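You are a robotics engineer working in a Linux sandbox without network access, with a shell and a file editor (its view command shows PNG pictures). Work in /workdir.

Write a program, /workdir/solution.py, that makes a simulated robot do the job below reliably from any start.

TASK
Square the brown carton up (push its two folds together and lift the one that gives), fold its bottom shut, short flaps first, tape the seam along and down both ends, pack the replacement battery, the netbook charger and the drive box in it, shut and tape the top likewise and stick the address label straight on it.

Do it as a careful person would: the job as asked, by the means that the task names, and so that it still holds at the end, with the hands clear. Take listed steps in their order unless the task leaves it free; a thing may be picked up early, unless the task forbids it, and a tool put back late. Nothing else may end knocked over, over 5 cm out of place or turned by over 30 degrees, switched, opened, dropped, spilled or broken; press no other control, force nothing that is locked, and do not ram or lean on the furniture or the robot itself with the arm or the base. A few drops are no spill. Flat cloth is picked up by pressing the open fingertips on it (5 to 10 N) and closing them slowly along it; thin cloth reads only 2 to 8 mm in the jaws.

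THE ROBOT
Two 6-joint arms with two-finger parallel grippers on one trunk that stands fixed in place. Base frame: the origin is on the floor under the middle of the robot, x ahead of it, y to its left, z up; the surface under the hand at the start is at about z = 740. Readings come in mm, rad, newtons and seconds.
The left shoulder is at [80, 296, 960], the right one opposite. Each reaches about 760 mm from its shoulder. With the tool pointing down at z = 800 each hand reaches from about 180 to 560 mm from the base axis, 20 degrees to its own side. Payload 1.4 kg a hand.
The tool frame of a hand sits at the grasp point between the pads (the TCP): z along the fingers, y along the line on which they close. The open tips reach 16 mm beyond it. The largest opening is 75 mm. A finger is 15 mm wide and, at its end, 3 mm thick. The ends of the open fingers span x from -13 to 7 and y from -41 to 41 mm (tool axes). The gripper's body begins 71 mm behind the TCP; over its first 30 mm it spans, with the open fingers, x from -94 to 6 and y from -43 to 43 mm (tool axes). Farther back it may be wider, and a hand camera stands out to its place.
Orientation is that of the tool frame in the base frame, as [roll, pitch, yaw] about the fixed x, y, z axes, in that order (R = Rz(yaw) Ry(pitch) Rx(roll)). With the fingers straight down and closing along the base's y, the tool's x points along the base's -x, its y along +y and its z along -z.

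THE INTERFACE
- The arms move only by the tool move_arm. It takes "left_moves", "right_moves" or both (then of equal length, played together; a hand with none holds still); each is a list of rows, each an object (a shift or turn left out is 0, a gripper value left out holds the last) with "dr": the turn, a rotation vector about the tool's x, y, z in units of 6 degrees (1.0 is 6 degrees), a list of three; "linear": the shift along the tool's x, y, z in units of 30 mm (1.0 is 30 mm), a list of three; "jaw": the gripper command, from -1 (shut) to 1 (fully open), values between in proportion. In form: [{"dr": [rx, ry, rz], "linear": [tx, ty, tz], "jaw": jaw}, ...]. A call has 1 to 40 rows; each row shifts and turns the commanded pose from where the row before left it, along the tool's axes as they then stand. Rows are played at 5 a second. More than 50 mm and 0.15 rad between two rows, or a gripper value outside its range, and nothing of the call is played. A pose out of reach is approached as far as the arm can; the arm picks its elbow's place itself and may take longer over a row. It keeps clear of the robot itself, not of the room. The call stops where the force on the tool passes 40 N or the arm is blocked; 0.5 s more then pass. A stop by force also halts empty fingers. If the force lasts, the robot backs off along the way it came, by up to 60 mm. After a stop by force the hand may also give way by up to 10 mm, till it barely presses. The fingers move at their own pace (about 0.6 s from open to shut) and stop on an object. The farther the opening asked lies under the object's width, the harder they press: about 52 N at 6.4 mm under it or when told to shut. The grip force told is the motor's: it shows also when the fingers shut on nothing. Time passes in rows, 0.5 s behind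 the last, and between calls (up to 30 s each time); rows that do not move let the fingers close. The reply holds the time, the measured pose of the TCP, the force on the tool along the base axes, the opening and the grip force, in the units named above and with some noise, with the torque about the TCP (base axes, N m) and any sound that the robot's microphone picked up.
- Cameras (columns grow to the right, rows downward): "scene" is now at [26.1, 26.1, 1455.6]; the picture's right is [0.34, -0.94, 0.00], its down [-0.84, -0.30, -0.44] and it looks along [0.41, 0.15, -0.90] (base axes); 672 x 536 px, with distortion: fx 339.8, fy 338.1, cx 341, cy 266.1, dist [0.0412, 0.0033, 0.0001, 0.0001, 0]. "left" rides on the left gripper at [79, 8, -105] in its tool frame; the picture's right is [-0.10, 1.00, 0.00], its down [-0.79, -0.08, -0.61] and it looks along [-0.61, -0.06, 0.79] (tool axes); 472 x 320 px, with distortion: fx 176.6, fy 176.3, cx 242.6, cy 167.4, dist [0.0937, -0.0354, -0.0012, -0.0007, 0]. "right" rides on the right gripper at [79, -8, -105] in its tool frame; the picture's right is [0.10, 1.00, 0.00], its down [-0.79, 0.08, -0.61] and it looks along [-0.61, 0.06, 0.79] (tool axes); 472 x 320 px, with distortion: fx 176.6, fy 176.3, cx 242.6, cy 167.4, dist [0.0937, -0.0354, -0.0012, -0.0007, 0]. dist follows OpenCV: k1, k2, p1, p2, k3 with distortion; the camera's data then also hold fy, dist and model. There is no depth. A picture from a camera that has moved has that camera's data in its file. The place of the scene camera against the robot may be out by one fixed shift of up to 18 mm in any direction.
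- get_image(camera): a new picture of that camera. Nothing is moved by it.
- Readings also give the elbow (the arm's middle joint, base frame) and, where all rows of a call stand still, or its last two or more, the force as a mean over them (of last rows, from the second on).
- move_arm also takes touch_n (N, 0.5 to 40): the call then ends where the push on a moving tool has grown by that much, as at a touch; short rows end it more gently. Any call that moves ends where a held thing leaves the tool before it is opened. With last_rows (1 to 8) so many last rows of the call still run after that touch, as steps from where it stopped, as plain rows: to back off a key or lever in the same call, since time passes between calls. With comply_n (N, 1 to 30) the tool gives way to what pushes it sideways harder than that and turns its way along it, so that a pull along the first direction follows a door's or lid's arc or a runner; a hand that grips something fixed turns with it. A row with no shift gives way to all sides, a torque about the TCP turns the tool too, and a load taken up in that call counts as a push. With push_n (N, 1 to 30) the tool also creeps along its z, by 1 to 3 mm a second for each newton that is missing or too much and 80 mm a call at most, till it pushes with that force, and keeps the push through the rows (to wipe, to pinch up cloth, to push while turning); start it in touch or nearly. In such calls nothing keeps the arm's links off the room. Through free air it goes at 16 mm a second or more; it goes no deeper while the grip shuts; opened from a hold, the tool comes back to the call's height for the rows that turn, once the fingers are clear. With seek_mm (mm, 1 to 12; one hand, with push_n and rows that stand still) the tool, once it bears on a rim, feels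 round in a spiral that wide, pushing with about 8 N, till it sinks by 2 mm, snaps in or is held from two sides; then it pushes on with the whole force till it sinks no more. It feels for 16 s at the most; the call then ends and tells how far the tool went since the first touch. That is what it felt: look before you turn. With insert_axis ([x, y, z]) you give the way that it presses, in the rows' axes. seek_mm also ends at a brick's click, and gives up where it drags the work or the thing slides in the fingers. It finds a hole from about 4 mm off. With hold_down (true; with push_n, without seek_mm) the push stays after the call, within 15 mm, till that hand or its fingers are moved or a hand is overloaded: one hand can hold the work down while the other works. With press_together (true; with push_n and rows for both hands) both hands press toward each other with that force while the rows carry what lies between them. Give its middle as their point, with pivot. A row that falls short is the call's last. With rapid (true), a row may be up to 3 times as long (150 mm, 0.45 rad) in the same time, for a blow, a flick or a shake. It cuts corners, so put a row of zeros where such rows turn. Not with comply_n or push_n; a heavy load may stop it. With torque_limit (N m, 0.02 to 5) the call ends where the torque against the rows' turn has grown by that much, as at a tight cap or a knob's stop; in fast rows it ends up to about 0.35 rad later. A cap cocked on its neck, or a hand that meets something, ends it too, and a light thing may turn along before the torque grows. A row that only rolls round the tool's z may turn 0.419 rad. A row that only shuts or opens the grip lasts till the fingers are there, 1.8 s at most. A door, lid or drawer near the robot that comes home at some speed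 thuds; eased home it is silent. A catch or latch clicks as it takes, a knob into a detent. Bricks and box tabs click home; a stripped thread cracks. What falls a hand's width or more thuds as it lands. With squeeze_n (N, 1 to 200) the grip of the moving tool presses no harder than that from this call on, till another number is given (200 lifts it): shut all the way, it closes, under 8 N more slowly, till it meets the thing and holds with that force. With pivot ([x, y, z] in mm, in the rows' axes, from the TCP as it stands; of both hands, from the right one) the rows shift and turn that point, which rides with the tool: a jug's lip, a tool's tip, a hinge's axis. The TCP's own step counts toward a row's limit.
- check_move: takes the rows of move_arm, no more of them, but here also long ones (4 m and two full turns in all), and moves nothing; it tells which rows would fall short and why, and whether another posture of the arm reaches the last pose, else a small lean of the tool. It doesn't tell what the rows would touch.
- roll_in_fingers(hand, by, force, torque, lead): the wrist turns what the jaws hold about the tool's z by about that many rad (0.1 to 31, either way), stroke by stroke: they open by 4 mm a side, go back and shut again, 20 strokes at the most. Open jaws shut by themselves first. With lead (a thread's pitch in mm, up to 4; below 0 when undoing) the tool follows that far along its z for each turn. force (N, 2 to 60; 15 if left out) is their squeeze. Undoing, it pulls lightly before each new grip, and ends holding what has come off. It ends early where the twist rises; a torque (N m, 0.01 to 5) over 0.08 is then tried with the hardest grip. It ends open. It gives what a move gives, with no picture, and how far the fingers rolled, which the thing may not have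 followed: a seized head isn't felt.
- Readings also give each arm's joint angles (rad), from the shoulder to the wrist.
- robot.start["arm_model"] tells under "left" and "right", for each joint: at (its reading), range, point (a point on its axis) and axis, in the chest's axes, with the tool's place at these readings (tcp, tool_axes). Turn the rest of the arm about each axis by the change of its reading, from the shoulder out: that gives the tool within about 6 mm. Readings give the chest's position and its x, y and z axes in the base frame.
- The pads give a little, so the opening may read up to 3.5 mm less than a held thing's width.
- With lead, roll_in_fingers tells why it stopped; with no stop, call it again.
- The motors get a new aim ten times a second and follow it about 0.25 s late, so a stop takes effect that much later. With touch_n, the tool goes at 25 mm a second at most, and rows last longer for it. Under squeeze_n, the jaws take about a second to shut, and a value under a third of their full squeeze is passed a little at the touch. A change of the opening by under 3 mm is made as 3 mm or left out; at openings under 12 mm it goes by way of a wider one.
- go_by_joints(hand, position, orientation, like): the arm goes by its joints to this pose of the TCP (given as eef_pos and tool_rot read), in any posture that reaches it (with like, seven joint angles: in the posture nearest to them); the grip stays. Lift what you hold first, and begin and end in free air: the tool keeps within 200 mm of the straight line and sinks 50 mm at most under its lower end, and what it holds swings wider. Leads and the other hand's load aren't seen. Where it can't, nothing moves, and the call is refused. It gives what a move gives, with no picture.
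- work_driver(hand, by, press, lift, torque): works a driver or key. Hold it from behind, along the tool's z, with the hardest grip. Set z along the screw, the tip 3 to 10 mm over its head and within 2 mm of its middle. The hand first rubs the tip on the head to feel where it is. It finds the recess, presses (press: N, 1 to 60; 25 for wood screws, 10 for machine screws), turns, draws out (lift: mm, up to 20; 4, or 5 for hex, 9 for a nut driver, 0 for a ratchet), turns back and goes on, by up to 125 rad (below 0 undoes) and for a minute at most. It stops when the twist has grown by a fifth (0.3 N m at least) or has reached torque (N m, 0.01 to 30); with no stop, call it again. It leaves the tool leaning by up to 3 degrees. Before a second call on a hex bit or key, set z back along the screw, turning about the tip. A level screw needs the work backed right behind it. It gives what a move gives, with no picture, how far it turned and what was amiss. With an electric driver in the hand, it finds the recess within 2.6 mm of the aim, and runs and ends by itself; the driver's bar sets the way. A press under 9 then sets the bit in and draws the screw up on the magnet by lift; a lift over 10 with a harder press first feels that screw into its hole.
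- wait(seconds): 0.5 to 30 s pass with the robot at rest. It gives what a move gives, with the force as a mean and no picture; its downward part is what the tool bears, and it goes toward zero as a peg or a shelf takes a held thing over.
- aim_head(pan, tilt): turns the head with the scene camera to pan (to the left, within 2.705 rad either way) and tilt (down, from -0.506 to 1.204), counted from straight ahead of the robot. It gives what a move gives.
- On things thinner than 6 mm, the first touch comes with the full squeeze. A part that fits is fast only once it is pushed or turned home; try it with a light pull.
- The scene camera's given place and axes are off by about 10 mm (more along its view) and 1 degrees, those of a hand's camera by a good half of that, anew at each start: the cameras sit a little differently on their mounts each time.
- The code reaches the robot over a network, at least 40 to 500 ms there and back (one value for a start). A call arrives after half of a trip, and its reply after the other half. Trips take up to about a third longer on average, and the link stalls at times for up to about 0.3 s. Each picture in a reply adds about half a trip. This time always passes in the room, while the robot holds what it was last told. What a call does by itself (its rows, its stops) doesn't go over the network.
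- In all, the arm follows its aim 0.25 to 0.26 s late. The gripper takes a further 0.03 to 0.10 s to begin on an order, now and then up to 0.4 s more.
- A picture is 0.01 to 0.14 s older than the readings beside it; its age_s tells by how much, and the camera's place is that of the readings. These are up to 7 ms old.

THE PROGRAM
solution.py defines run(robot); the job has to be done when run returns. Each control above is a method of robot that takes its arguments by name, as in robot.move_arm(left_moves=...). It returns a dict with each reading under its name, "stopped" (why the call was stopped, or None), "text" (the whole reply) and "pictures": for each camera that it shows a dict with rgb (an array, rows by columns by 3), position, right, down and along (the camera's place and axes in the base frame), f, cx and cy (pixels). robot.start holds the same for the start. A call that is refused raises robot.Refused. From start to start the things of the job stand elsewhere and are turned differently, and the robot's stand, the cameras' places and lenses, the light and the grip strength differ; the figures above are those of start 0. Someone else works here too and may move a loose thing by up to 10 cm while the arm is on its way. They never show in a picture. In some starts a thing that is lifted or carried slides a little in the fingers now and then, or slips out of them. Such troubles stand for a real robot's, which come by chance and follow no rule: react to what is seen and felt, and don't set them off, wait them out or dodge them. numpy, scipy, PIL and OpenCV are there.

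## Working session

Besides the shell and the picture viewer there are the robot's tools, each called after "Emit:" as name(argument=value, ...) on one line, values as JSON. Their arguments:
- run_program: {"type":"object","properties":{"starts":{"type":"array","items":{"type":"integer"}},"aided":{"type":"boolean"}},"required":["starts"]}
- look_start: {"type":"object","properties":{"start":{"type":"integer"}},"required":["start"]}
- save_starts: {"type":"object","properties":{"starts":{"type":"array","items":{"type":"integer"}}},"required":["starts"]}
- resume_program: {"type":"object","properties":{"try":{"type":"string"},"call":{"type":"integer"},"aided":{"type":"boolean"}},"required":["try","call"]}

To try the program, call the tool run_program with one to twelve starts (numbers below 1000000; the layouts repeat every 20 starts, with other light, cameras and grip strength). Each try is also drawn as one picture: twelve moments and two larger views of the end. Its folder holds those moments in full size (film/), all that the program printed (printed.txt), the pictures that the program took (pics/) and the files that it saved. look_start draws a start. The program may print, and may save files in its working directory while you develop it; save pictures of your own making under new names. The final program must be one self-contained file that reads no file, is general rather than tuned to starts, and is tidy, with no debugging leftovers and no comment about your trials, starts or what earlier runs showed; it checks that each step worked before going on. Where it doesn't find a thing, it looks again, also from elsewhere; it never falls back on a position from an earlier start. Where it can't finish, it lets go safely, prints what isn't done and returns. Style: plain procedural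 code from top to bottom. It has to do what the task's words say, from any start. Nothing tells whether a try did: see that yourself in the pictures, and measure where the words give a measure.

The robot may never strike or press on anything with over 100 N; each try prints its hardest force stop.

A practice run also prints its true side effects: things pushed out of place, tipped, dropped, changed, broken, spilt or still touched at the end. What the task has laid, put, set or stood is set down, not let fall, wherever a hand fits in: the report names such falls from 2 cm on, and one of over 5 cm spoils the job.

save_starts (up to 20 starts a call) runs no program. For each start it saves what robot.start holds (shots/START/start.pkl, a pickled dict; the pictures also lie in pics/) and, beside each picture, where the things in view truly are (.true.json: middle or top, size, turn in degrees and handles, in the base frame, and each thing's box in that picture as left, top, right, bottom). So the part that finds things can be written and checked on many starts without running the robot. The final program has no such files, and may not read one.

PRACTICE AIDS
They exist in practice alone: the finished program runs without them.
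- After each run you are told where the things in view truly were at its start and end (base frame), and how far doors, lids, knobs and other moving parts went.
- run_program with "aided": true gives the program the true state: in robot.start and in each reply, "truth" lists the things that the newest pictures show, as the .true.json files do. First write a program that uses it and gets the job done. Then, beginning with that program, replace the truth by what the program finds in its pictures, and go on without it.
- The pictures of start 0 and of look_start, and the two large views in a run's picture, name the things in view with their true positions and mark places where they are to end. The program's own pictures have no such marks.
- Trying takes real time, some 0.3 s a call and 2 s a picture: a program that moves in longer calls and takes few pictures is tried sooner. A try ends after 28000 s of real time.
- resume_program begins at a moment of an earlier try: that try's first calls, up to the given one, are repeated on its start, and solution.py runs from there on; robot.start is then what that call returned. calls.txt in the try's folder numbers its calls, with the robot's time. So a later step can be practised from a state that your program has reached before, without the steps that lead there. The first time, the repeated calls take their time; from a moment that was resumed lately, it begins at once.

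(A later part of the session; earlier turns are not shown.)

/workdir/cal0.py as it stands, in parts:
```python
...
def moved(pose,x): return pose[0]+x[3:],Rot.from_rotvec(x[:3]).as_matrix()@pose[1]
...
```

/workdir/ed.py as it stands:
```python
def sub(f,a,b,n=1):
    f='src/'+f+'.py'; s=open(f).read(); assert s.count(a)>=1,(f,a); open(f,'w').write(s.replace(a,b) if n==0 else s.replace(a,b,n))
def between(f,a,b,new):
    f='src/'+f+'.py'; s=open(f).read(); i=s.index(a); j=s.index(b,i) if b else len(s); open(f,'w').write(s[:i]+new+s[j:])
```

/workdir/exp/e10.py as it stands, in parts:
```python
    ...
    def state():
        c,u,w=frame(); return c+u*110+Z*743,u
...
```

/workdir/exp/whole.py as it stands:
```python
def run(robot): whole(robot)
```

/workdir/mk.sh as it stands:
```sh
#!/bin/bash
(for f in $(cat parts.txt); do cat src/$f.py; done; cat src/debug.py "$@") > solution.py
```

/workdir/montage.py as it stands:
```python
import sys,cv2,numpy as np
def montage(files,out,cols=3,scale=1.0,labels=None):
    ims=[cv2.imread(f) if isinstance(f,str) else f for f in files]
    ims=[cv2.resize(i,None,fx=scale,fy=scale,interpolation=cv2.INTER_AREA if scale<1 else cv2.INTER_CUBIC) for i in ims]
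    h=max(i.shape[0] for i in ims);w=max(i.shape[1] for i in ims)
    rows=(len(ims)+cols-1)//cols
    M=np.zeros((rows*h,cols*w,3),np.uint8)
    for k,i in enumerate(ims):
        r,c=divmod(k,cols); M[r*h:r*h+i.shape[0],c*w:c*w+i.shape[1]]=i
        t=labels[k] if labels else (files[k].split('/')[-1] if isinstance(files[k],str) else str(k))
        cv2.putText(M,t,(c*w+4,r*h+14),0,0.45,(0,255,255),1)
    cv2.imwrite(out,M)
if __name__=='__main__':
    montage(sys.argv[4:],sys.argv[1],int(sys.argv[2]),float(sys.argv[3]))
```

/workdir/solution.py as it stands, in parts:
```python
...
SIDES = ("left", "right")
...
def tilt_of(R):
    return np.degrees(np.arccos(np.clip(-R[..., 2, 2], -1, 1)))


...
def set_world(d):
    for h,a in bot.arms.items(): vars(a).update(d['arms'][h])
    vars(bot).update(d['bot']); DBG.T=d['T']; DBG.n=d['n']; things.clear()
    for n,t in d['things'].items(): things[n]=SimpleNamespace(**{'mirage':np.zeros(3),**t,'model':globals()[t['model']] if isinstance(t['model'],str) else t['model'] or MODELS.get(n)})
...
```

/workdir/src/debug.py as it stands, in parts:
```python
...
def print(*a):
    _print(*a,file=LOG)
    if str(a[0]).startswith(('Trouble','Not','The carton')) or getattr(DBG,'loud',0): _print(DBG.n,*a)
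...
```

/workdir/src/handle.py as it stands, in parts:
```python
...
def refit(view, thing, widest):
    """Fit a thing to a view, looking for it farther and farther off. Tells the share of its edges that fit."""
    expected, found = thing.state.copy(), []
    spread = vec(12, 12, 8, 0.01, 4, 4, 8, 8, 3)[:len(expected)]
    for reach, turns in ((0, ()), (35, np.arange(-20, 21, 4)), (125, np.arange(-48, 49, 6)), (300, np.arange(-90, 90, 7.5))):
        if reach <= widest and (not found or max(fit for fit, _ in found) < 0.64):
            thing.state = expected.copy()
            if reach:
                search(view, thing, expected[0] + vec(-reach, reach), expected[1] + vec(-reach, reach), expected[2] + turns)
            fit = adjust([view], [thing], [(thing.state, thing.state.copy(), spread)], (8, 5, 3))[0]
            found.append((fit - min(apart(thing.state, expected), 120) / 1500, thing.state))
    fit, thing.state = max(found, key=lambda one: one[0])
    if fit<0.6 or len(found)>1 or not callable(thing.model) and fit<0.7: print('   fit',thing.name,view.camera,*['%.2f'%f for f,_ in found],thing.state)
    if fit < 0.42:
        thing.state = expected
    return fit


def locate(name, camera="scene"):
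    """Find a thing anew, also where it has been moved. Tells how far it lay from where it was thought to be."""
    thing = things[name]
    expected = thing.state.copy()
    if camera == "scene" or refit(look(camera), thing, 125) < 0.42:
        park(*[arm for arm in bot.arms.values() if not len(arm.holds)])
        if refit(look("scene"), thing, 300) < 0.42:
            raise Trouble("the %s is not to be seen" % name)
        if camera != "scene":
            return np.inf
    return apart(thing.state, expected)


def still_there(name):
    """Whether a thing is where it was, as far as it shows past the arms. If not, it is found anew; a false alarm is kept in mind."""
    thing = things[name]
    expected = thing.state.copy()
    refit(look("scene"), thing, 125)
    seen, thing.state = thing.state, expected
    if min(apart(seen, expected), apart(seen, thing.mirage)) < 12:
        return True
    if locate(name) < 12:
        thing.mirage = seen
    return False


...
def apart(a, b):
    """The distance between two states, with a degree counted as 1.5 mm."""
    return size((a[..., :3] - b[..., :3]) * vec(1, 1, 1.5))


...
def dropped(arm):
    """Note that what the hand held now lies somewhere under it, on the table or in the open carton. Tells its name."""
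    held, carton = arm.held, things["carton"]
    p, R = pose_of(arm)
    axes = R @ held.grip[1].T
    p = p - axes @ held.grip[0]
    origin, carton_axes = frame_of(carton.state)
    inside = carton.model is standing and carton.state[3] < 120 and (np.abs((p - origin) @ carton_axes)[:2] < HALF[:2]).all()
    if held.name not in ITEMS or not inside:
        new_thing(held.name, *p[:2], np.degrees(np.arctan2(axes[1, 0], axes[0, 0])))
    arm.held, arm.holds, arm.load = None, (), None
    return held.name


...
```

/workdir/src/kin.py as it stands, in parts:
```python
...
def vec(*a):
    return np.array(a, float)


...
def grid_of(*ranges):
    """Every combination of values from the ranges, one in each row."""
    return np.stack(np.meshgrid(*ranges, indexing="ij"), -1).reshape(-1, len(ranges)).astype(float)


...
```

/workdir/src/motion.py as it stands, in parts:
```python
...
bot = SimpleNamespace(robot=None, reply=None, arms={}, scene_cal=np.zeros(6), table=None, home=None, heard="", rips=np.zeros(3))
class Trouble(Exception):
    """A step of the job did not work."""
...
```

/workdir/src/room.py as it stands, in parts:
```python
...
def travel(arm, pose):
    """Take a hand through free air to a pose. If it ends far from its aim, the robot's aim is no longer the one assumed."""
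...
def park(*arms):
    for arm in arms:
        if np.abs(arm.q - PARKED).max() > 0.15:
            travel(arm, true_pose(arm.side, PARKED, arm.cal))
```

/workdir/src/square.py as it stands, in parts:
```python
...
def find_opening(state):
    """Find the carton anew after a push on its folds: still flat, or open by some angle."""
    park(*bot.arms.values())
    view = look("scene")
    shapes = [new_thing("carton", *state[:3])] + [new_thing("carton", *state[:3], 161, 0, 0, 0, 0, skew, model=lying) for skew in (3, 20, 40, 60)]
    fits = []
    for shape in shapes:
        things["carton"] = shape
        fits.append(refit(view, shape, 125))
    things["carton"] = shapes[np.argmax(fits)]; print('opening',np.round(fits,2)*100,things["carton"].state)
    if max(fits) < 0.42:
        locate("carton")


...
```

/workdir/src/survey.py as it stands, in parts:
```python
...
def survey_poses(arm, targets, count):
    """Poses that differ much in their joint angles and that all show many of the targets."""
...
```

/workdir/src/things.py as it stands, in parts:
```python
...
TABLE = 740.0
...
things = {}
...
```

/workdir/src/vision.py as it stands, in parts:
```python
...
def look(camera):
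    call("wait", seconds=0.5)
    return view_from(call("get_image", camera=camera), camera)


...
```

```bash
cd /workdir && cat > tmp/e.py <<'E'
from ed import *
sub('handle','''    for reach, turns in ((0, ()), (35, np.arange(-20, 21, 4)), (125, np.arange(-48, 49, 6)), (300, np.arange(-90, 90, 7.5))):''',
'''    all_round = np.arange(-90, 270 if thing.name == "gun" else 90, 7.5)
    for reach, turns in ((0, ()), (35, np.arange(-20, 21, 4)), (125, np.arange(-48, 49, 6)), (300, all_round)):''')
between('handle','def locate(name','def still_there','''def seek(name):
    """Look all round for a thing that has fallen or doesn't show: with the head, then with the empty hands."""
    thing, found = things[name], []
    expected = thing.state.copy()
    spots = vec(*expected[:2], TABLE) + grid_of((-120, 0, 120), (-120, 0, 120), (15,))
    empty = [arm for arm in bot.arms.values() if not len(arm.holds)]
    for arm, pose in [(None, None)] + [(arm, pose) for arm in empty for pose in survey_poses(arm, spots, 2)]:
        thing.state = expected.copy()
        park(*[one for one in empty if one is not arm])
        if arm:
            travel(arm, pose)
        found.append((refit(look(arm.side if arm else "scene"), thing, 300), thing.state))
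        if found[-1][0] > 0.55:
            break
    fit, thing.state = max(found, key=lambda one: one[0]); print('seek',name,found)
    if fit < 0.42:
        raise Trouble("the %s is not to be seen" % name)
    bot.fallen.discard(name)
    park(*empty)


def locate(name, camera="scene"):
    """Find a thing anew, also where it has been moved. Tells how far it lay from where it was thought to be."""
    thing = things[name]
    expected = thing.state.copy()
    if camera == "scene" or refit(look(camera), thing, 125) < 0.42:
        park(*[arm for arm in bot.arms.values() if not len(arm.holds)])
        if refit(look("scene"), thing, 300) < 0.42:
            seek(name)
        if camera != "scene":
            return np.inf
    return apart(thing.state, expected)


''')
sub('handle','''    park(*bot.arms.values())
    view = look("scene")
    for thing in things.values():
        expected = thing.state.copy()
        if thing.name == "carton":''','''    park(*bot.arms.values())
    for name in list(bot.fallen):
        seek(name)
    view = look("scene")
    for thing in things.values():
        expected = thing.state.copy()
        if thing.name == "carton":''')
sub('handle','''np.degrees(np.arctan2(axes[1, 0], axes[0, 0])))
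    arm.held, arm.holds''','''np.degrees(np.arctan2(axes[1, 0], axes[0, 0])))
        bot.fallen.add(held.name)
    arm.held, arm.holds''')
E
PYTHONPATH=. python tmp/e.py; grep -n "rips\|home" src/motion.py src/kin.py; cat src/square.py
```

```text
src/motion.py:13:bot = SimpleNamespace(robot=None, reply=None, arms={}, scene_cal=np.zeros(6), table=None, home=None, heard="", rips=np.zeros(3))

# ---------------------------------------------------------------- squaring the carton up and standing it on end
# In the frame of the flat or lying carton, x runs from its left fold to its right one and the flaps to be shut next
# point along -y.

CAMERA_NEAR = tool_axes(-Z, -Y)
FOLD_JAW = 50.0
OUTER_TIP = vec(0, -FOLD_JAW / 2, 16)       # the finger that bears on the right fold


def at_left_fold(x, z):
    return tip_pose(vec(x - 113, 0, z), turn(Y, -30) @ CAMERA_NEAR)


def at_right_fold(angle, x=0.0, z=0.0):
    """The right hand at the rising fold, when the end walls stand at an angle."""
    fold = vec(110 + x, 0, z) + 140 * turn(-Y, angle)[:, 0] + np.interp(angle, [0, 90], [0, 3]) * X - np.interp(angle, [20, 90], [0, 4]) * Z
    return tip_pose(fold, turn(Y, np.interp(angle, [20, 90], [18, 3])) @ CAMERA_NEAR, OUTER_TIP)


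def pinching(camera_side, hinge, angle):
    """The hand that holds a long flap whose hinge is at a place, with the fingers at an angle down from +y."""
    return backed((hinge, turn(X, -angle) @ tool_axes(Y, X * camera_side)), 35)


def fork_poses(camera_side, rim):
    """The hand before the lying carton's upper flap, with its jaws round it, closing as the carton tilts, and high up."""
    R = pinching(camera_side, Z, 50)[1]

    def at_edge(jaw):
        """The flap's edge rests on the lower pad, and the carton tilts about its far end as the jaws bend the flap."""
        bend = 50 - np.degrees(np.arctan(max(jaw - 3, 0) / 41))
        hinge = Y * (rim - HALF[2]) + turn(X, -0.9 * max(bend - 15, 0)) @ vec(0, -rim, 144.5)
        return hinge + turn(X, -max(bend, 0)) @ vec(0, -FLAP, -1.5) + turn(X, -50) @ vec(0, 25, jaw / 2), R

    around = raised(at_edge(51), 3)
    return [backed((around[0] - turn(X, -50) @ Z * 13, R), 50), around] + [at_edge(jaw) for jaw in np.linspace(32, 0, 10)] + [
        pinching(camera_side, vec(0, 40, np.hypot(rim, 146) + 52), 56)]


def landing_poses(camera_side, rim):
    """The hand that sets the hanging carton on an edge, lets it come upright about this edge and leaves, in its frame then."""
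    arc = [pinching(camera_side, vec(0, -73, 0) + turn(X, 90 - angle) @ vec(0, 144.5, rim), 77) for angle in np.linspace(65, 90, 9)]
    arc = [(p + vec(0, 1.2, 0.5) * k, R) for k, (p, R) in enumerate(arc)]
    return [raised(arc[0], 56)] + arc + [(arc[-1][0] + Z * 42, turn(X, 12) @ arc[-1][1])]


def least_ease(arm, states, poses, jaw, touching=("table",), without=()):
    """The least ease of poses in the carton's frame, for each of its states. The carton and the items don't count."""
    return ease_of(arm, placed(states[:, None], stacked(poses)), touching, NOBODY, jaw, ITEMS + ("carton",) + without).min(1)


def room_for(states, balls):
    """How clear balls in the carton's frame are of what can't be moved, and how many items they meet, for each state."""
    clear, in_way = [], []
    for batch in np.array_split(states, 1 + len(states) * len(balls) // 100000):
        there = placed_balls(batch, balls)
        clear.append(gaps(there, skip=ITEMS + ("carton", "table")).min(1))
        in_way.append(sum((thing_gap(there, things[name]).min(1) < 19 for name in ITEMS if name in things), np.zeros(len(batch))))
    return np.concatenate(clear), np.concatenate(in_way)


def squaring_space():
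    sides = [part((-135, 0, 30), (25, 25, 30), CARD), part((272, 0, 30), (22, 25, 30), CARD), part((0, 160, 130), (113, 45, 15), CARD)]
    return balls_of(MODELS["carton"][:2] + sides + sum((lying([161, 0, 0, 0, 0, skew]) for skew in (60, 30, 0, -45)), []), 40)


def squaring_ease(states):
    """How well the flat carton can be squared up and taken by its flap in each of some states, and how many items are in the way."""
    left, right = bot.arms.values()
    clear, in_way = room_for(states, squaring_space())
    return np.min([clear + 3, least_ease(left, states, [at_left_fold(-8, 2)], 0),
                   least_ease(right, states, [at_right_fold(angle, 6, 8) for angle in (0, 45, 90, 138)], FOLD_JAW),
                   6 + np.maximum(least_ease(right, states, fork_poses(1, 161)[1::3], 58), least_ease(left, states, fork_poses(-1, 161)[1::3], 58))],
                  axis=0), in_way


def squaring_place():
    """A place near the flat carton's where it can be squared up. It is not drawn far over the table's edge."""
    now = things["carton"].state
    states = now + np.vstack([np.zeros(3), grid_of(range(-120, 121, 15), range(-100, 101, 20), range(-24, 25, 12))])
    ease, in_way = squaring_ease(states)
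    ease = np.minimum(ease, 55 + on_table(placed_balls(states, balls_of(MODELS["carton"][:2], 300))).min(1) * (states[:, 0] < now[0]))
    score = np.minimum(ease, 18) - 2 * in_way - apart(states, now) / 25 - 3 * (apart(states, now) > 0)
    return states[score.argmax()]


def shove(goal):
    """Slide and turn the flat carton with the shut fingers of both hands pressed on it. The hands themselves don't turn."""
    carton, rankings = things["carton"], []
    for arm, xs in zip(bot.arms.values(), ((-70, -30, 10), (130, 170, 210))):
        p, R = on_spots(grid_of(xs, (-28, 28), (9,)), tools((0, 15, 30), 45, 45))
        poses = placed(np.array([carton.state, goal]), (p[:, None], R[:, None]))[0], np.stack([frame_of(carton.state)[1] @ R] * 2, 1)
        ease = np.min([ease_of(arm, raised(poses, z), ("carton", "table"), NOBODY, 0) for z in (0, 50)], axis=(0, 2))
        score = ease.clip(None, 22) - tilt_of(R) / 6 - np.abs(p[:, 0] - xs[1]) / 40
        best = np.argsort(-score)[:40]
        rankings.append(([(p[k], R[k]) for k in best], score[best], body(arm, joints_for(arm, *picked(poses, best))[0], 0)))
    score, poses = best_pair(*rankings)
    print('shove',carton.state,goal,round(score),[(p.round(),tilt_of(R).round()) for p,R in poses])
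    if score < -4:
        raise Trouble("the flat carton is out of reach")
    for arm, pose in zip(bot.arms.values(), poses):
        arm.jaw = 0
        reach(arm, raised(placed(carton.state, pose), 50))
    if locate("carton", "right") < 25:
        rub([(arm, [(placed(state, pose)[0], arm.goal[1]) for state in states_between(carton.state, goal)])
             for arm, pose in zip(bot.arms.values(), poses)], 5)
        carton.state[:] = goal; cshow('shoved',DBG.aid)
        locate("carton", "right")


def make_ready_to_square():
    """Bring the flat carton to where it can be squared up, and clear the items from there."""
    carton = things["carton"]
    for _ in range(3):
        place = squaring_place()
        clear(placed_balls(place, squaring_space()))
        if apart(place, carton.state) < 1:
            return
        shove(place)
        if apart(place, carton.state) < 12:
            return


def closed_in(state):
    """By how much the hands are nearer each other than they would be on the folds."""
    left, right = bot.arms.values()
    return (right.goal[0] - pose_of(right)[0] - left.goal[0] + pose_of(left)[0]) @ frame_of(state)[1][:, 0]


def raise_fold(state, last, level):
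    """From an angle of the end walls, take the right fold up and press it far over, so that they spring back square.

    Tells whether the fold came along; it does not where the carton rises as a whole."""
    left, right = bot.arms.values()
    axes = frame_of(state)[1]
    along = axes[:, 0]

    def arc(first, end, step=2.5):
        return [placed(state, at_right_fold(angle, 0, level)) for angle in np.arange(first, end + step / 2, step)]

    for angle, push, down in ((15, 14, 0), (25, 8, 0), (35, 7, 0), (45, 6, 0), (70, 5, 0), (90, 5, 0.6), (100, 6, 2)):
        if angle < last + 2.5:
            continue
        way, path = axes @ unit(unit(-220 * X - 140 * turn(-Y, angle)[:, 0]) - Z * down), arc(last + 2.5, angle)
        follow((left, [left.goal] * len(path), -along * push * (way @ along)), (right, path, way * push), learn=False)
        last = angle
        cshow('th%d'%angle,DBG.aid); brief(right); brief(left)
        if angle <= 45 and not -14 < closed_in(state) < 25:
            return False
    let_off(left, -along * 25 + Z * 40)
    go(left, left.goal[0] - along * 90 + Z * 70 - X * 40)
    press(right, arc(102.5, 137.5), -Z * 5)
    cshow('over',DBG.aid); brief(right)
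    call("wait", seconds=3)
    press(right, arc(135, 92.5, -2.5), -Z)
    let_off(right, along * 15 + Z * 50)
    return True


def push_folds(state, force):
    """Push the folds together and lift the right one. Tells whether it gave, so that the carton is squared."""
    left, right = bot.arms.values()
    along = frame_of(state)[1][:, 0]

    def both(left_pose, right_pose, force=0.0, hold=0, down=0):
        ends = placed(state, left_pose), placed(state, right_pose)
        follow(*[(arm, line(arm.goal, end, 4) + [end] * hold, along * force * way - Z * down)
                 for arm, end, way in zip((left, right), ends, (1, -1))], learn=False, rest=2)

    def height(arm):
        p, R = pose_of(arm)
        return (p + R @ arm.point)[2] - TABLE

    follow((left, line(left.goal, placed(state, at_left_fold(-7, 15)), 10)), (right, line(right.goal, placed(state, at_right_fold(0, 7, 15)), 10)))
    settle(left, right)
    both(at_left_fold(-8, -7), tip_pose(vec(259, 0, -8), turn(Y, 24) @ CAMERA_NEAR, OUTER_TIP), 0, 2, 3); print('   touch',height(left),height(right))
    low, high = height(left) + 1.5, height(right) + 8
    both(at_left_fold(-7, low + 3), at_right_fold(0, 7, high + 3))
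    both(at_left_fold(-6, low), at_right_fold(0, 6, high))
    settle(left, right, within=1.0); print('   at',height(left),height(right))
    for push, lift in ((6, 0), (force - 1, 0), (force, 10), (force, 20)):
        both(at_left_fold(0, low), at_right_fold(0, 0, high + lift), push, 2)
        cshow('lift %.0f h %.1f %.1f'%(closed_in(state),height(left),height(right)),DBG.aid)
        if closed_in(state) > 25:
            break
    else:
        if raise_fold(state, 10, high - 6):
            return True
    follow(*[(arm, [pose_of(arm)] * 3, np.zeros(3)) for arm in (left, right)], learn=False)
    go(right, *placed(state, at_right_fold(0, 5, high)), step=6, learn=False)
    leave((right, along * 12 + Z * 45), (left, -along * 12 + Z * 45))
    return False


def find_opening(state):
    """Find the carton anew after a push on its folds: still flat, or open by some angle."""
    park(*bot.arms.values())
    view = look("scene")
    shapes = [new_thing("carton", *state[:3])] + [new_thing("carton", *state[:3], 161, 0, 0, 0, 0, skew, model=lying) for skew in (3, 20, 40, 60)]
    fits = []
    for shape in shapes:
        things["carton"] = shape
        fits.append(refit(view, shape, 125))
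    things["carton"] = shapes[np.argmax(fits)]; print('opening',np.round(fits,2)*100,things["carton"].state)
    if max(fits) < 0.42:
        locate("carton")


def open_carton(force):
    """Square the carton up from how it lies. Tells whether that is done."""
    left, right = bot.arms.values()
    carton = things["carton"]
    flat = carton.model is not lying
    angle = 0 if flat else min(90 - carton.state[8], 85)
    left.jaw, right.jaw, right.point = 0, FOLD_JAW, OUTER_TIP
    for _ in range(3):
        reach(left, placed(carton.state, at_left_fold(-8 if flat else -30, 45)))
        reach(right, placed(carton.state, at_right_fold(angle, 8 if flat else 14, 45)))
        if locate("carton", "right") < 20 if flat else still_there("carton"):
            break
    state = carton.state[:3].copy()
    if not flat:
        follow((left, line(left.goal, placed(state, at_left_fold(-4, 4)), 5)),
               (right, line(right.goal, placed(state, at_right_fold(angle, 4, 0)), 5)), learn=False)
    squared = push_folds(state, force) if flat else raise_fold(state, angle, 0)
    if not squared and not flat:
        leave((right, Z * 45), (left, Z * 45))
    right.point = TIP
    find_opening(state)
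    return squared and things["carton"].model is lying and things["carton"].state[8] < 12


def swept(a, b, half):
    """Balls all over a box round the standing carton, on its way from one state to another."""
    return placed_balls(way_round(a, b, 16), balls_of([part(Z * half[2], half, CARD)])).reshape(-1, 4)


def facing(state, goal):
    """The goal, turned by half turns to lie as near as can be to a state."""
    return np.concatenate([goal[:2] + 0 * state[..., :2], state[..., 2:3] + (goal[2] - state[..., 2:3] + 90) % 180 - 90], -1)


def landing(state, rim, wish):
    """How and where the lying carton is best stood up, near a wished state: ease, arm, side of its camera, state."""
    ends = np.vstack([grid_of(range(290, 451, 20), range(-140, 221, 20), 15 * (round(state[2] / 15) + np.arange(-8, 9))), facing(state, wish)])
    footprint = balls_of([part(Z * 30, (113, 73, 30), CARD)], 60)
    room, in_way = room_for(ends, footprint)[0], room_for(ends, balls_of([part(Z * 15, (116, 86, 1), CARD)], 35))[1]
    room = np.minimum(room, on_table(placed_balls(ends, footprint)).min(1) - 5)
    room = np.minimum(room, room_for((ends + state) / 2, balls_of([part(Z * 60, (113, 100, 35), CARD)], 60))[0])
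    room = np.minimum(room, box_gap(placed_balls(ends, np.array([(-113, -135, 150, 0), (113, -135, 150, 0)])), CHEST).min(1))
    if rim > 120:
        room = np.minimum(room, folding_ease(ends, rim) - 3)
    cost = apart(ends, facing(ends, wish)) / (80 if rim > 120 else 12) + np.abs(ends[:, 2] - state[2]) / 60 + 3 * in_way
    options = []
    for arm in bot.arms.values():
        for camera_side in (1, -1):
            poses = landing_poses(camera_side, rim)
            ease = np.minimum(room, least_ease(arm, state[None], fork_poses(camera_side, rim), 58) + 8)
            ease = np.minimum(ease, least_ease(arm, ends, poses[::3], 42))
            ease = np.minimum(ease, least_ease(arm, (ends + state) / 2, poses[:1], 3))
            score = np.minimum(ease, 12) - cost
            options.append((score.max(), ease[score.argmax()], arm, camera_side, ends[score.argmax()]))
    return max(options, key=lambda option: option[0])[1:]


def forking_place():
    """A place near the lying carton's where its upper flap is in easy reach."""
    now = things["carton"].state
    states = now[:3] + grid_of(range(-120, 121, 20), range(-120, 121, 20), range(-45, 46, 15))
    ease = np.max([least_ease(arm, states, fork_poses(camera_side, now[3])[::3], 58) for arm in bot.arms.values() for camera_side in (1, -1)], axis=0)
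    ease = np.minimum(ease, room_for(states, balls_of(lying(now[3:]), 60))[0])
    return states[np.argmax(np.minimum(ease, 12) - apart(states, now) / 25)]


def with_jaws(arm, path, first, last):
    """Follow a path while the jaws go from one width to another, and go on if the flap rattles between them."""
    widths, done = np.linspace(first, last, len(path)), 0
    arm.jaw = last
    for _ in range(6):
        if not follow((arm, path[done:]), ramp=widths[done], learn=False, rest=2, squeeze_n=200):
            break
        done = max(done, np.argmin([size(p - arm.goal[0]) for p, _ in path]))
    if DBG.aid: flapshow(arm)


def stand_up(wish):
    """Take the lying carton by its upper flap and stand it with this flap on top. Tells whether it worked."""
    carton = things["carton"]
    rim = carton.state[3]
    for _ in range(4):
        ease, arm, camera_side, end = landing(carton.state[:3], rim, wish)
        print('landing',ease,arm.side,camera_side,end)
        if ease < 2:
            slide("carton", forking_place(), [vec(x, 0, 146) for x in (-40, 0, 40)], 75, 3)
            continue
        clear(swept(end, end, (116, 86, 30)))
        park(other(arm))
        arm.jaw = 60
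        reach(arm, placed(carton.state, fork_poses(camera_side, rim)[0]))
        if still_there("carton"):
            break
    else:
        raise Trouble("the lying carton's flap is out of reach")
    state = carton.state[:3] + np.r_[frame_of(carton.state)[1][:2, 0] * 143 * np.sin(np.radians(carton.state[8])), 0]
    before, around, *closing, high = [placed(state, pose) for pose in fork_poses(camera_side, rim)]
    above, *arc, away = [placed(end, pose) for pose in landing_poses(camera_side, rim)]
    before = raised(before, -np.clip(carton.state[7], 0, 20))
    go(arm, *before, step=8)
    settle(arm, within=4)
    follow((arm, line(before, backed(before, -22), 8) + line(backed(before, -22), around, 6)))
    settle(arm)
    with_jaws(arm, line(around, closing[0], 3), 60, 32)
    with_jaws(arm, closing, 32, 0)
    cshow('shut',DBG.aid); print(arm.width)
    if not 1 < arm.width < 8:
        with_jaws(arm, closing[::-1] + [around], 0, 60)
        go(arm, *backed(around, 50), step=8)
        return False
    for pose, step in ((high, 6), (above, 10), (raised(arc[0], 34), 8)):
        if go(arm, *pose, step=step) and arm.width > 1:
            go(arm, *pose, step=step)
        if arm.width < 1:
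            end = np.r_[arm.goal[0][:2], state[2] if pose is high else end[2]]
            let_off(arm, Z * 40)
            break
    else:
        settle(arm)
        cshow('hang',DBG.aid)
        go(arm, *arc[0], step=6, learn=False)
        cshow('touch',DBG.aid); brief(arm)
        with_jaws(arm, arc, 8, 42)
        cshow('down',DBG.aid); brief(arm)
        go(arm, *away, step=10)
    new_thing("carton", *end, rim, 0, 0, 0, 0, 0, model=standing)
    return has_changed(carton)
```

```bash
cd /workdir && cat src/motion.py; cat t82.py; cat dry.py
```

```text
# ---------------------------------------------------------------- moving the soft arms

STICTION = np.radians([0.35, 0.3, 0.38, 1.1, 0.88, 0.85])    # how far a joint's aim must lead it
GEAR_DRAG = np.radians([0, 0.15, 0.13, 0.3, 0.3, 0])         # and how much farther for each N m that it bears
LAG = vec(0, 0, 0, 1.1, 1.1, 1.1)                            # the wrist trails by this many rows
STIFFNESS = vec(80, 80, 80, 10, 10, 10)                      # N m / rad
FLEX = np.radians([0, 0.03, 0, 0.8, 0.8, 0.8])               # rad / N m, not seen by the readings

TIP = vec(0, 0, 16)                                          # between the fingertips, in the tool's axes
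HAND_MIDDLE = vec(-38, 0, -110)

bot = SimpleNamespace(robot=None, reply=None, arms={}, scene_cal=np.zeros(6), table=None, home=None, heard="", rips=np.zeros(3))


class Trouble(Exception):
    """A step of the job did not work."""


def call(name, **args):
    reply = getattr(bot.robot, name)(**args)
    take_readings(reply)
    bot.heard += str(reply.get("heard", ""))
    return reply


def take_readings(reply):
    if "left_eef_pos" not in reply:
        return
    bot.reply = reply
    for arm in bot.arms.values():
        p = np.array(reply[arm.side + "_eef_pos"])
        R = Rot.from_euler("xyz", reply[arm.side + "_tool_rot"]).as_matrix()
        told = np.array(reply[arm.side + "_joint angles"])[[0, 1, 3, 4, 5, 6]]
        solved = inverse(arm.side, p, R)[0]
        arm.q = (told + solved) / 2 if np.abs(told - solved).max() < 0.006 else told
        arm.width = reply[arm.side + "_gripper_width"]
        arm.force = np.array(reply[arm.side + "_ft_force"])


def connect(robot):
    bot.robot = robot
    bot.arms = {side: SimpleNamespace(side=side, bias=np.zeros(6), drive=np.zeros(6), cal=np.zeros(15),
                                      load=None, held=None, holds=(), push=np.zeros(3), point=TIP, jaw=75.0) for side in SIDES}
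    take_readings(robot.start)
    for arm in bot.arms.values():
        arm.aim = forward(arm.side, arm.q)[:2]
        arm.goal = pose_of(arm)
    return bot.arms["left"], bot.arms["right"]


def joint_torques(arm, q, force, at):
    """Torques that a force at a tool point puts on the joints."""
    p, R, pts, axes = forward(arm.side, q)
    return (np.cross((p + R @ at)[..., None, :] - pts, force) * axes).sum(-1) / 1000


def outer_torques(arm, q, push):
    """Torques on the joints from what the hand carries and from what it pushes on."""
    torques = joint_torques(arm, q, -push, arm.point) if push.any() else np.zeros(6)
    return torques + joint_torques(arm, q, -Z * arm.load[0], arm.load[1]) if arm.load else torques


def flex(arm, q, push=None):
    own_weight = joint_torques(arm, q, -Z * 9.0, HAND_MIDDLE)
    return FLEX * (own_weight + outer_torques(arm, q, arm.push if push is None else push))


def true_pose(side, q, cal):
    p, R = forward(side, q + cal[:6])[:2]
    return p + cal[6:9], R


def pose_of(arm):
    """Where the hand truly is."""
    return true_pose(arm.side, arm.q + flex(arm, arm.q), arm.cal)


def joints_for(arm, p, R, push=None):
    """The readings at which the hand truly has this pose, and their distance from the limits."""
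    q, margin = inverse(arm.side, p - arm.cal[6:9], R)
    q = q - arm.cal[:6] - flex(arm, q, push)
    return q, np.minimum(np.where(margin > 0, margin + 0.1, margin), np.minimum(q - JOINT_LO, JOINT_HI - q).min(-1))


def extra_aim(arm, q, push):
    """How far the aim must lie off the joints to bear the load and to push with a force."""
    return -outer_torques(arm, q, push) / STIFFNESS


def stiction(arm, q, push):
    p, R, pts, axes = forward(arm.side, q)
    weights = ((10, pts[2], 2), (8, pts[3], 3), (9, p + R @ HAND_MIDDLE, 6))
    own = sum((np.cross(at - pts, -Z * newtons) * axes).sum(-1) / 1000 * (np.arange(6) < joints) for newtons, at, joints in weights)
    return STICTION + GEAR_DRAG * np.abs(own + outer_torques(arm, q, push))


def pose_at(arm, q):
    q = np.clip(q, JOINT_LO + 0.012, JOINT_HI - 0.012)
    q[2] = max(q[2], 0.36)
    return forward(arm.side, q)[:2]


def aims_for(arm, path, push):
    """For each pose of a path: the aim that makes up for load, friction and lag, the way each joint is driven, and an aim that just bears the load."""
    pushes = [arm.push + (push - arm.push) * min(1, (i + 1) / min(4, len(path))) for i in range(len(path))]
    qs = np.array([joints_for(arm, p, R, force)[0] for (p, R), force in zip(path, pushes)])
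    drive, last, aims = arm.drive.copy(), arm.q, []
    speed = np.diff(np.vstack([qs[:1], qs, qs[-1:]]), axis=0)
    for i, q in enumerate(qs):
        moving = np.abs(q - last) > 0.0017
        drive = np.where(moving, np.clip(drive + np.sign(q - last), -1, 1), drive)
        drive = np.where(~moving & (np.abs(drive) < 1) & (drive != arm.drive), np.sign(drive - arm.drive), drive)
        last = np.where(moving, q, last)
        bearing = q + arm.bias + extra_aim(arm, q, pushes[i])
        aims.append((pose_at(arm, bearing + drive * stiction(arm, q, pushes[i]) + LAG * (speed[i] + speed[i + 1]) / 2), drive, pose_at(arm, bearing)))
    return aims


def row_count(a, b):
    return int(max(1, np.ceil(np.linalg.norm(b[0] - a[0]) / 48), np.ceil(np.linalg.norm(rotvec(a[1].T @ b[1])) / 0.145)))


def blend(a, b, u):
    return a[0] + (b[0] - a[0]) * u, a[1] @ Rot.from_rotvec(rotvec(a[1].T @ b[1]) * u).as_matrix()


def row_between(a, b, jaw):
    return {"linear": (a[1].T @ (b[0] - a[0]) / 30).tolist(),
            "dr": (np.degrees(rotvec(a[1].T @ b[1])) / 6).tolist(), "jaw": float(np.clip(jaw / 37.5 - 1, -1, 1))}


def tell_aim(arm):
    """Give the robot a hand's aim anew. Tells whether it has kept it."""
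    try:
        return not call("go_by_joints", hand=arm.side, position=arm.aim[0].tolist(), like=bot.reply[arm.side + "_joint angles"],
                        orientation=Rot.from_matrix(arm.aim[1]).as_euler("xyz").tolist())["stopped"]
    except bot.robot.Refused:
        return False


def take_aim(arm, known):
    """Start afresh from where the hand is. Where the robot's aim is unknown, or the hand sags under a load, it is set anew."""
    arm.bias, arm.drive, arm.push = np.zeros(6), np.zeros(6), np.zeros(3)
    arm.aim = forward(arm.side, arm.q + extra_aim(arm, arm.q, arm.push))[:2]
    if arm.load or not known:
        tell_aim(arm)
    arm.goal = pose_of(arm)


def play(arms, rows, **options):
    """Play rows. Tells why they stopped or fell short, if they did; the hands then start afresh from where they are.

    The robot also takes a soft arm for blocked that has reached its goal under a load, and drops all aims; they are given again."""
    reply = call("move_arm", **rows, **options); leadlog(arms,reply)
    stopped = reply["stopped"] or next((reply[key] for key in reply if "out of reach" in key), None)
    ended_blocked = stopped and "blocked" in stopped and "row %d " % len(rows[arms[0].side + "_moves"]) in stopped
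    if ended_blocked and all(tell_aim(arm) for arm in bot.arms.values()) and all(lag(arm) < 25 for arm in arms):
        stopped = None; print('   benign',[(pose_of(a)[0]-a.goal[0]).round() for a in arms])
    for arm in () if not stopped else bot.arms.values() if reply["stopped"] else arms:
        take_aim(arm, reply["stopped"] and not ended_blocked)
    for arm in bot.arms.values():
        if arm.held and arm.width < arm.held.width - 9:
            raise Trouble("the %s slipped out of the hand" % dropped(arm))
    return stopped


def add_rows(rows, arms, aims, jaws):
    parts = max(row_count(arm.aim, aim) for arm, aim in zip(arms, aims))
    for arm, aim, jaw in zip(arms, aims, jaws):
        poses = [blend(arm.aim, aim, k / parts) for k in range(parts + 1)]
        rows.setdefault(arm.side + "_moves", []).extend(row_between(a, b, jaw) for a, b in zip(poses, poses[1:]))
        arm.aim = aim


def learn_bias(arm, q_before, aim, drive):
    """Keep what a move has shown of how far the aim must lie off the joints."""
    lead, band = inverse(arm.side, *aim)[0] - arm.q - extra_aim(arm, arm.q, arm.push), stiction(arm, arm.q, arm.push)
    driven = ((arm.q - q_before) * drive > 0.002) | ((joints_for(arm, *arm.goal)[0] - arm.q) * drive > 0.002)
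    arm.bias = np.where(driven, lead - drive * band, np.clip(arm.bias, lead - band, lead + band))


def follow(*moves, learn=True, rest=1, ramp=None, slack=False, **options):
    """Move hands along paths of true poses, a pose a row. Each move is (arm, path) or (arm, path, push). Tells why they stopped, if they did.

    The jaws go from the width ramp to their own. The robot takes an arm that ends far from its aim for blocked,
    so with slack, or under a load, a call ends with an aim that leaves the joints to their friction."""
    n = max(len(m[1]) for m in moves) + rest
    arms, paths = [m[0] for m in moves], [list(m[1]) + [m[1][-1]] * (n - len(m[1])) for m in moves]
    before, plans, rows = [arm.q for arm in arms], [], {}
    slack = slack or any(arm.load for arm in arms)
    for (arm, _, *push), path in zip(moves, paths):
        push = np.array(push[0], float) if push else arm.push
        plans.append(aims_for(arm, path, push))
        arm.push = push
    for i, steps in enumerate(zip(*plans)):
        jaws = [arm.jaw if ramp is None else np.interp(i, [-1, n - 1 - rest], [ramp, arm.jaw]) for arm in arms]
        add_rows(rows, arms, [step[0] for step in steps], jaws)
        if i < n - 1 and len(rows[arms[0].side + "_moves"]) < 31:
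            continue
        if slack:
            for k in (0, 0, 2):
                add_rows(rows, arms, [step[k] for step in steps], jaws)
        for arm, path in zip(arms, paths):
            arm.goal = path[i]
        stopped, rows = play(arms, rows, **options), {}
        if stopped:
            return stopped
    for arm, q, (aim, drive, _) in zip(arms, before, steps):
        arm.drive = drive * (not slack)
        if learn:
            learn_bias(arm, q, aim, drive)
    return None


def eased(n):
    u = np.arange(1, n + 1) / n
    return u * u * (3 - 2 * u) * 0.6 + u * 0.4


def line(a, b, step=20.0):
    """Poses from a to b, about step mm (or step / 300 rad) apart."""
    size = max(np.linalg.norm(b[0] - a[0]), 300 * np.linalg.norm(rotvec(a[1].T @ b[1])))
    return [blend(a, b, u) for u in eased(int(np.ceil(size / step)) + 1)]


def swing(arm, a, b, step=0.07):
    """Poses from a to b with the joints turning evenly."""
    qa, qb = (inverse(arm.side, p - arm.cal[6:9], R)[0] for p, R in (a, b))
    size = max(np.abs(qb - qa).max(), np.linalg.norm(b[0] - a[0]) / 350)
    poses = [forward(arm.side, qa + (qb - qa) * u)[:2] for u in eased(int(np.ceil(size / step)) + 1)]
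    return [(p + arm.cal[6:9], R) for p, R in poses]


def lag(arm):
    return size(pose_of(arm)[0] - arm.goal[0])


def miss(arm):
    p, R = pose_of(arm)
    return np.linalg.norm(p - arm.goal[0]) + 60 * np.linalg.norm(rotvec(R.T @ arm.goal[1]))


def settle(*arms, within=2.0):
    """Correct hands until they are at their goals. What is learnt from a hand that does not come nearer is dropped: it touches something."""
    before = [(arm.bias, miss(arm)) for arm in arms]
    for trial in range(4):
        off = [arm for arm, (_, was) in zip(arms, before) if within < miss(arm) and (not trial or miss(arm) < max(6, was * 0.8))]
        if not off or follow(*[(arm, [arm.goal]) for arm in off], rest=2):
            break
    for arm, (bias, was) in zip(arms, before):
        if miss(arm) > max(within, was * 0.8) and not bot.reply["stopped"]:
            arm.bias = bias


def go(arm, p, R=None, step=20.0, push=None, **options):
    path = line(arm.goal, (np.array(p, float), arm.goal[1] if R is None else R), step)
    return follow((arm, path) if push is None else (arm, path, push), **options)


def set_jaw(arm, width, **options):
    arm.jaw = width
    for _ in range(2):
        if not play([arm], {arm.side + "_moves": [row_between(arm.aim, arm.aim, width)] * 2}, **options):
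            break


def felt(arm):
    """The force with which the hand pushes at its working point, from how far its joints lag their aims."""
    lead = inverse(arm.side, *arm.aim)[0] - arm.q - arm.bias - extra_aim(arm, arm.q, np.zeros(3))
    lead = lead - arm.drive * stiction(arm, arm.q, arm.push)
    per_newton = np.column_stack([joint_torques(arm, arm.q, e, arm.point) for e in np.eye(3)]) / STIFFNESS[:, None]
    return np.linalg.lstsq(per_newton, lead, rcond=None)[0]
import sys,pickle,glob,numpy as np,time
exec(open('dry.py').read().split("DBG.dry=1")[0])
globals().update({k:v for k,v in G.items() if k not in('print','__name__')})
for d in sys.argv[1:]:
    restore(None,d+'/ck_7'); s=bot.work; out=[]
    for top in (164,97):
        e,(p,R)=holder(s,top,bot.grip,False); out+=['e %.0f'%e,(p+R@TIP).round(),(R[:,2]*10).round()]
    print(d[-2:],s,*out)
"""dry-run solution.py without the simulator: arms go exactly to their goals, every look confirms the belief. usage: dry.py [layout]"""
import sys,pickle,glob,numpy as np,time
G={'__name__':'x'}; exec(open('solution.py').read(),G)
bot,DBG,things=G['bot'],G['DBG'],G['things']; NS=G['SimpleNamespace']
def mk(side): return NS(side=side,bias=np.zeros(6),drive=np.zeros(6),cal=np.zeros(15),load=None,held=None,holds=(),push=np.zeros(3),point=G['TIP'],jaw=75.,width=75.,q=G['PARKED'].copy(),force=np.zeros(3))
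def call(name,**a): DBG.n+=1; bot.reply={'stopped':None,'heard':'rip'}; return bot.reply
def follow(*moves,**k):
    DBG.n+=1; n=max(len(m[1]) for m in moves); wm,wg,wa,wt=99,99,99,99; bot.heard='rip'
    for i in range(n):
        for arm,path,*push in moves:
            if push: arm.push=np.array(push[0],float)
            arm.goal=path[min(i,len(path)-1)]; arm.q,m=G['joints_for'](arm,*arm.goal); wm=min(wm,np.degrees(m)); arm.aim=arm.goal; arm.width=max(arm.jaw,3)
        B=[G['body'](a,a.q) for a in bot.arms.values()]
        wa=min(wa,G['ball_gap'](*B).min()); wg=min(wg,*[G['trunk_gap'](a,a.q) for a in bot.arms.values()])
        wt=min([wt]+[G['thing_gap'](np.vstack(B),things[t]).min() for t in ('leaflet','feeder') if t in things])
    if wm<-4 or wg<3 or wa<22 or wt<3:
        f=sys._getframe(1); names=[]
        while f and len(names)<3: names.append(f.f_code.co_name); f=f.f_back
        print(f'   !! {DBG.n} {names} {[m[0].side[0] for m in moves]} margin {wm:.0f} trunk {wg:.0f} arms {wa:.0f} fixed {wt:.0f}',np.degrees(moves[0][0].q).round() if wm<2 else '')
def set_jaw(arm,w,**k): arm.jaw=w; arm.width=max(w,sys._getframe(1).f_locals.get('widths',[0 if sys._getframe(1).f_code.co_name=='take_label' else 3])[0])
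def restore(robot,path):
    d=pickle.load(open('/workdir/runs/'+path+'.pkl','rb')); bot.arms={s:mk(s) for s in G['SIDES']}; G['set_world'](d)
    return bot.arms['left'],bot.arms['right'],d['extra']
def connect(robot):
    bot.arms={s:mk(s) for s in G['SIDES']}
    for a in bot.arms.values(): a.goal=a.aim=G['pose_of'](a)
    return bot.arms['left'],bot.arms['right']
def survey():
    exec(open('layouts.py').read(),G); G['glob']=glob; assert G['layout'](int(sys.argv[1]))
nop=lambda *a,**k:None
G.update(felt=lambda a:a.push+1e-3,call=call,follow=follow,restore=restore,set_jaw=set_jaw,connect=connect,survey=survey,look=nop,refit=lambda *a:0.7,grip_seen=lambda a,n,g,c:g,
  **{n:nop for n in 'snap checkpoint brief cshow settle tshow flapshow heldshow errs views lshow nearest laidshow'.split()})
if 'DRY' in G: G['DRY'](G)
DBG.dry=1; G['print']=print; bot.robot=NS(Refused=KeyboardInterrupt,start={}); bot.reply={}; t=time.time(); G['run'](bot.robot); print('dry end, calls',DBG.n,'cpu %.0f'%(time.time()-t))
```

```bash
cd /workdir && export OMP_NUM_THREADS=1 OPENBLAS_NUM_THREADS=1 && cat > tmp/e.py <<'E'
from ed import *
sub('motion','''home=None, heard="", rips=np.zeros(3))''','''home=None, fallen=set(), heard="", rips=np.zeros(3))''')
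E
PYTHONPATH=. python tmp/e.py; ./mk.sh exp/whole.py; cat off.py; cat > t84.py <<'E'
import sys,pickle,glob,numpy as np,time
G={'__name__':'x'}; exec(open('solution.py').read(),G); globals().update({k:v for k,v in G.items() if k not in('print','__name__')})
G['print']=print
def load(path):
    d=pickle.load(open('runs/'+path+'.pkl','rb'))
    bot.arms={s:SimpleNamespace() for s in SIDES}; set_world(d)
    cam=path.split('_')[-1]
    return G['_view_from']({'pictures':{cam:d['p']}},cam),d
if __name__=='__main__':
    v,d=load('099_start80/v483_scene'); print(things['gun'].state,[t for t in d['truth'] if 'gun' in t['name']])
    t=time.time(); print(refit(v,things['gun'],300),things['gun'].state,time.time()-t)
    t=time.time(); print([len(survey_poses(a,vec(593,-325,740)+grid_of((-120, 0, 120), (-120, 0, 120), (15,)),2)) for a in bot.arms.values()],time.time()-t)
    print([[(p.round(),tilt_of(R).round()) for p,R in survey_poses(a,vec(593,-325,740)+grid_of((-120, 0, 120), (-120, 0, 120), (15,)),2)] for a in bot.arms.values()])
E
python t84.py
```

```text
for f in open('/workdir/parts.txt').read().split()+['debug']: exec(open(f'/workdir/src/{f}.py').read())
print=_print
import sys,glob
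from montage import montage
bot.arms={s:SimpleNamespace(side=s,bias=np.zeros(6),drive=np.zeros(6),cal=np.zeros(15),load=None,held=None,holds=(),push=np.zeros(3),point=TIP,jaw=40.,width=40.,q=vec(-0.95,0,1.25,1.2,np.pi/2,0)) for s in SIDES}
L,R=bot.arms['left'],bot.arms['right']
def load_view(path,camera=None,whole=True):
    d=pickle.load(open(path,'rb')); camera=camera or path[:-4].split('_')[-1]
    if whole and 'things' in d: set_world(d)
    else:
        for h,a in bot.arms.items(): vars(a).update({k:v for k,v in d['arms'][h].items() if k!='cal'})
    v=view_from({'pictures':{camera:d['p']}},camera); v.rgb=d['p']['rgb']; v.truth=d.get('truth'); return v
def drawn(view,k=2,shown=None,crop=True):
    im=cv2.resize(view.rgb[:,:,::-1],None,fx=k,fy=k,interpolation=cv2.INTER_CUBIC); mask=open_pixels(view); pose=camera_pose(view); U=[]
    cs=cv2.findContours((cv2.resize(mask,None,fx=k,fy=k)>.99).astype('u1'),cv2.RETR_LIST,cv2.CHAIN_APPROX_SIMPLE)[0]; cv2.drawContours(im,cs,-1,(255,0,255),1)
    for t in shown or things.values():
        m=edge_marks(view,t,mask,3); e=edge_errors(view,pose,parts_of(t),m)
        for u,e_,w in zip(m.pixels+m.normal*e[:,None],e,m.weight):
            u=(u+.5)*k-.5; U.append(u); cv2.circle(im,tuple((u*16).astype(int)),14,(0,255,0) if abs(e_)<1 and w>.2 else (0,0,255),-1,cv2.LINE_AA,4)
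    if crop and U: lo=np.maximum(np.min(U,0)-25,0).astype(int); hi=(np.max(U,0)+25).astype(int); im=im[lo[1]:hi[1],lo[0]:hi[0]]
    return im
def truth_of(run):
    T={}
    for f in sorted(glob.glob(f'/workdir/runs/{run}/*.pkl')):
        for t in pickle.load(open(f,'rb')).get('truth') or []: T[t['name']]=t
    return T
[ 450.  -291.4   65.6] []
   fit gun scene 0.05 0.11 0.38 0.67 [ 583.7 -336.5  132.6]
0.6666666666666667 [ 583.7 -336.5  132.6] 11.890263080596924
[2, 2] 1.293936014175415
[[(array([ 388., -204.,  857.]), np.float64(57.0)), (array([293.,  70., 963.]), np.float64(47.0))], [(array([ 415., -291.,  912.]), np.float64(38.0)), (array([ 438., -313.,  935.]), np.float64(45.0))]]
```

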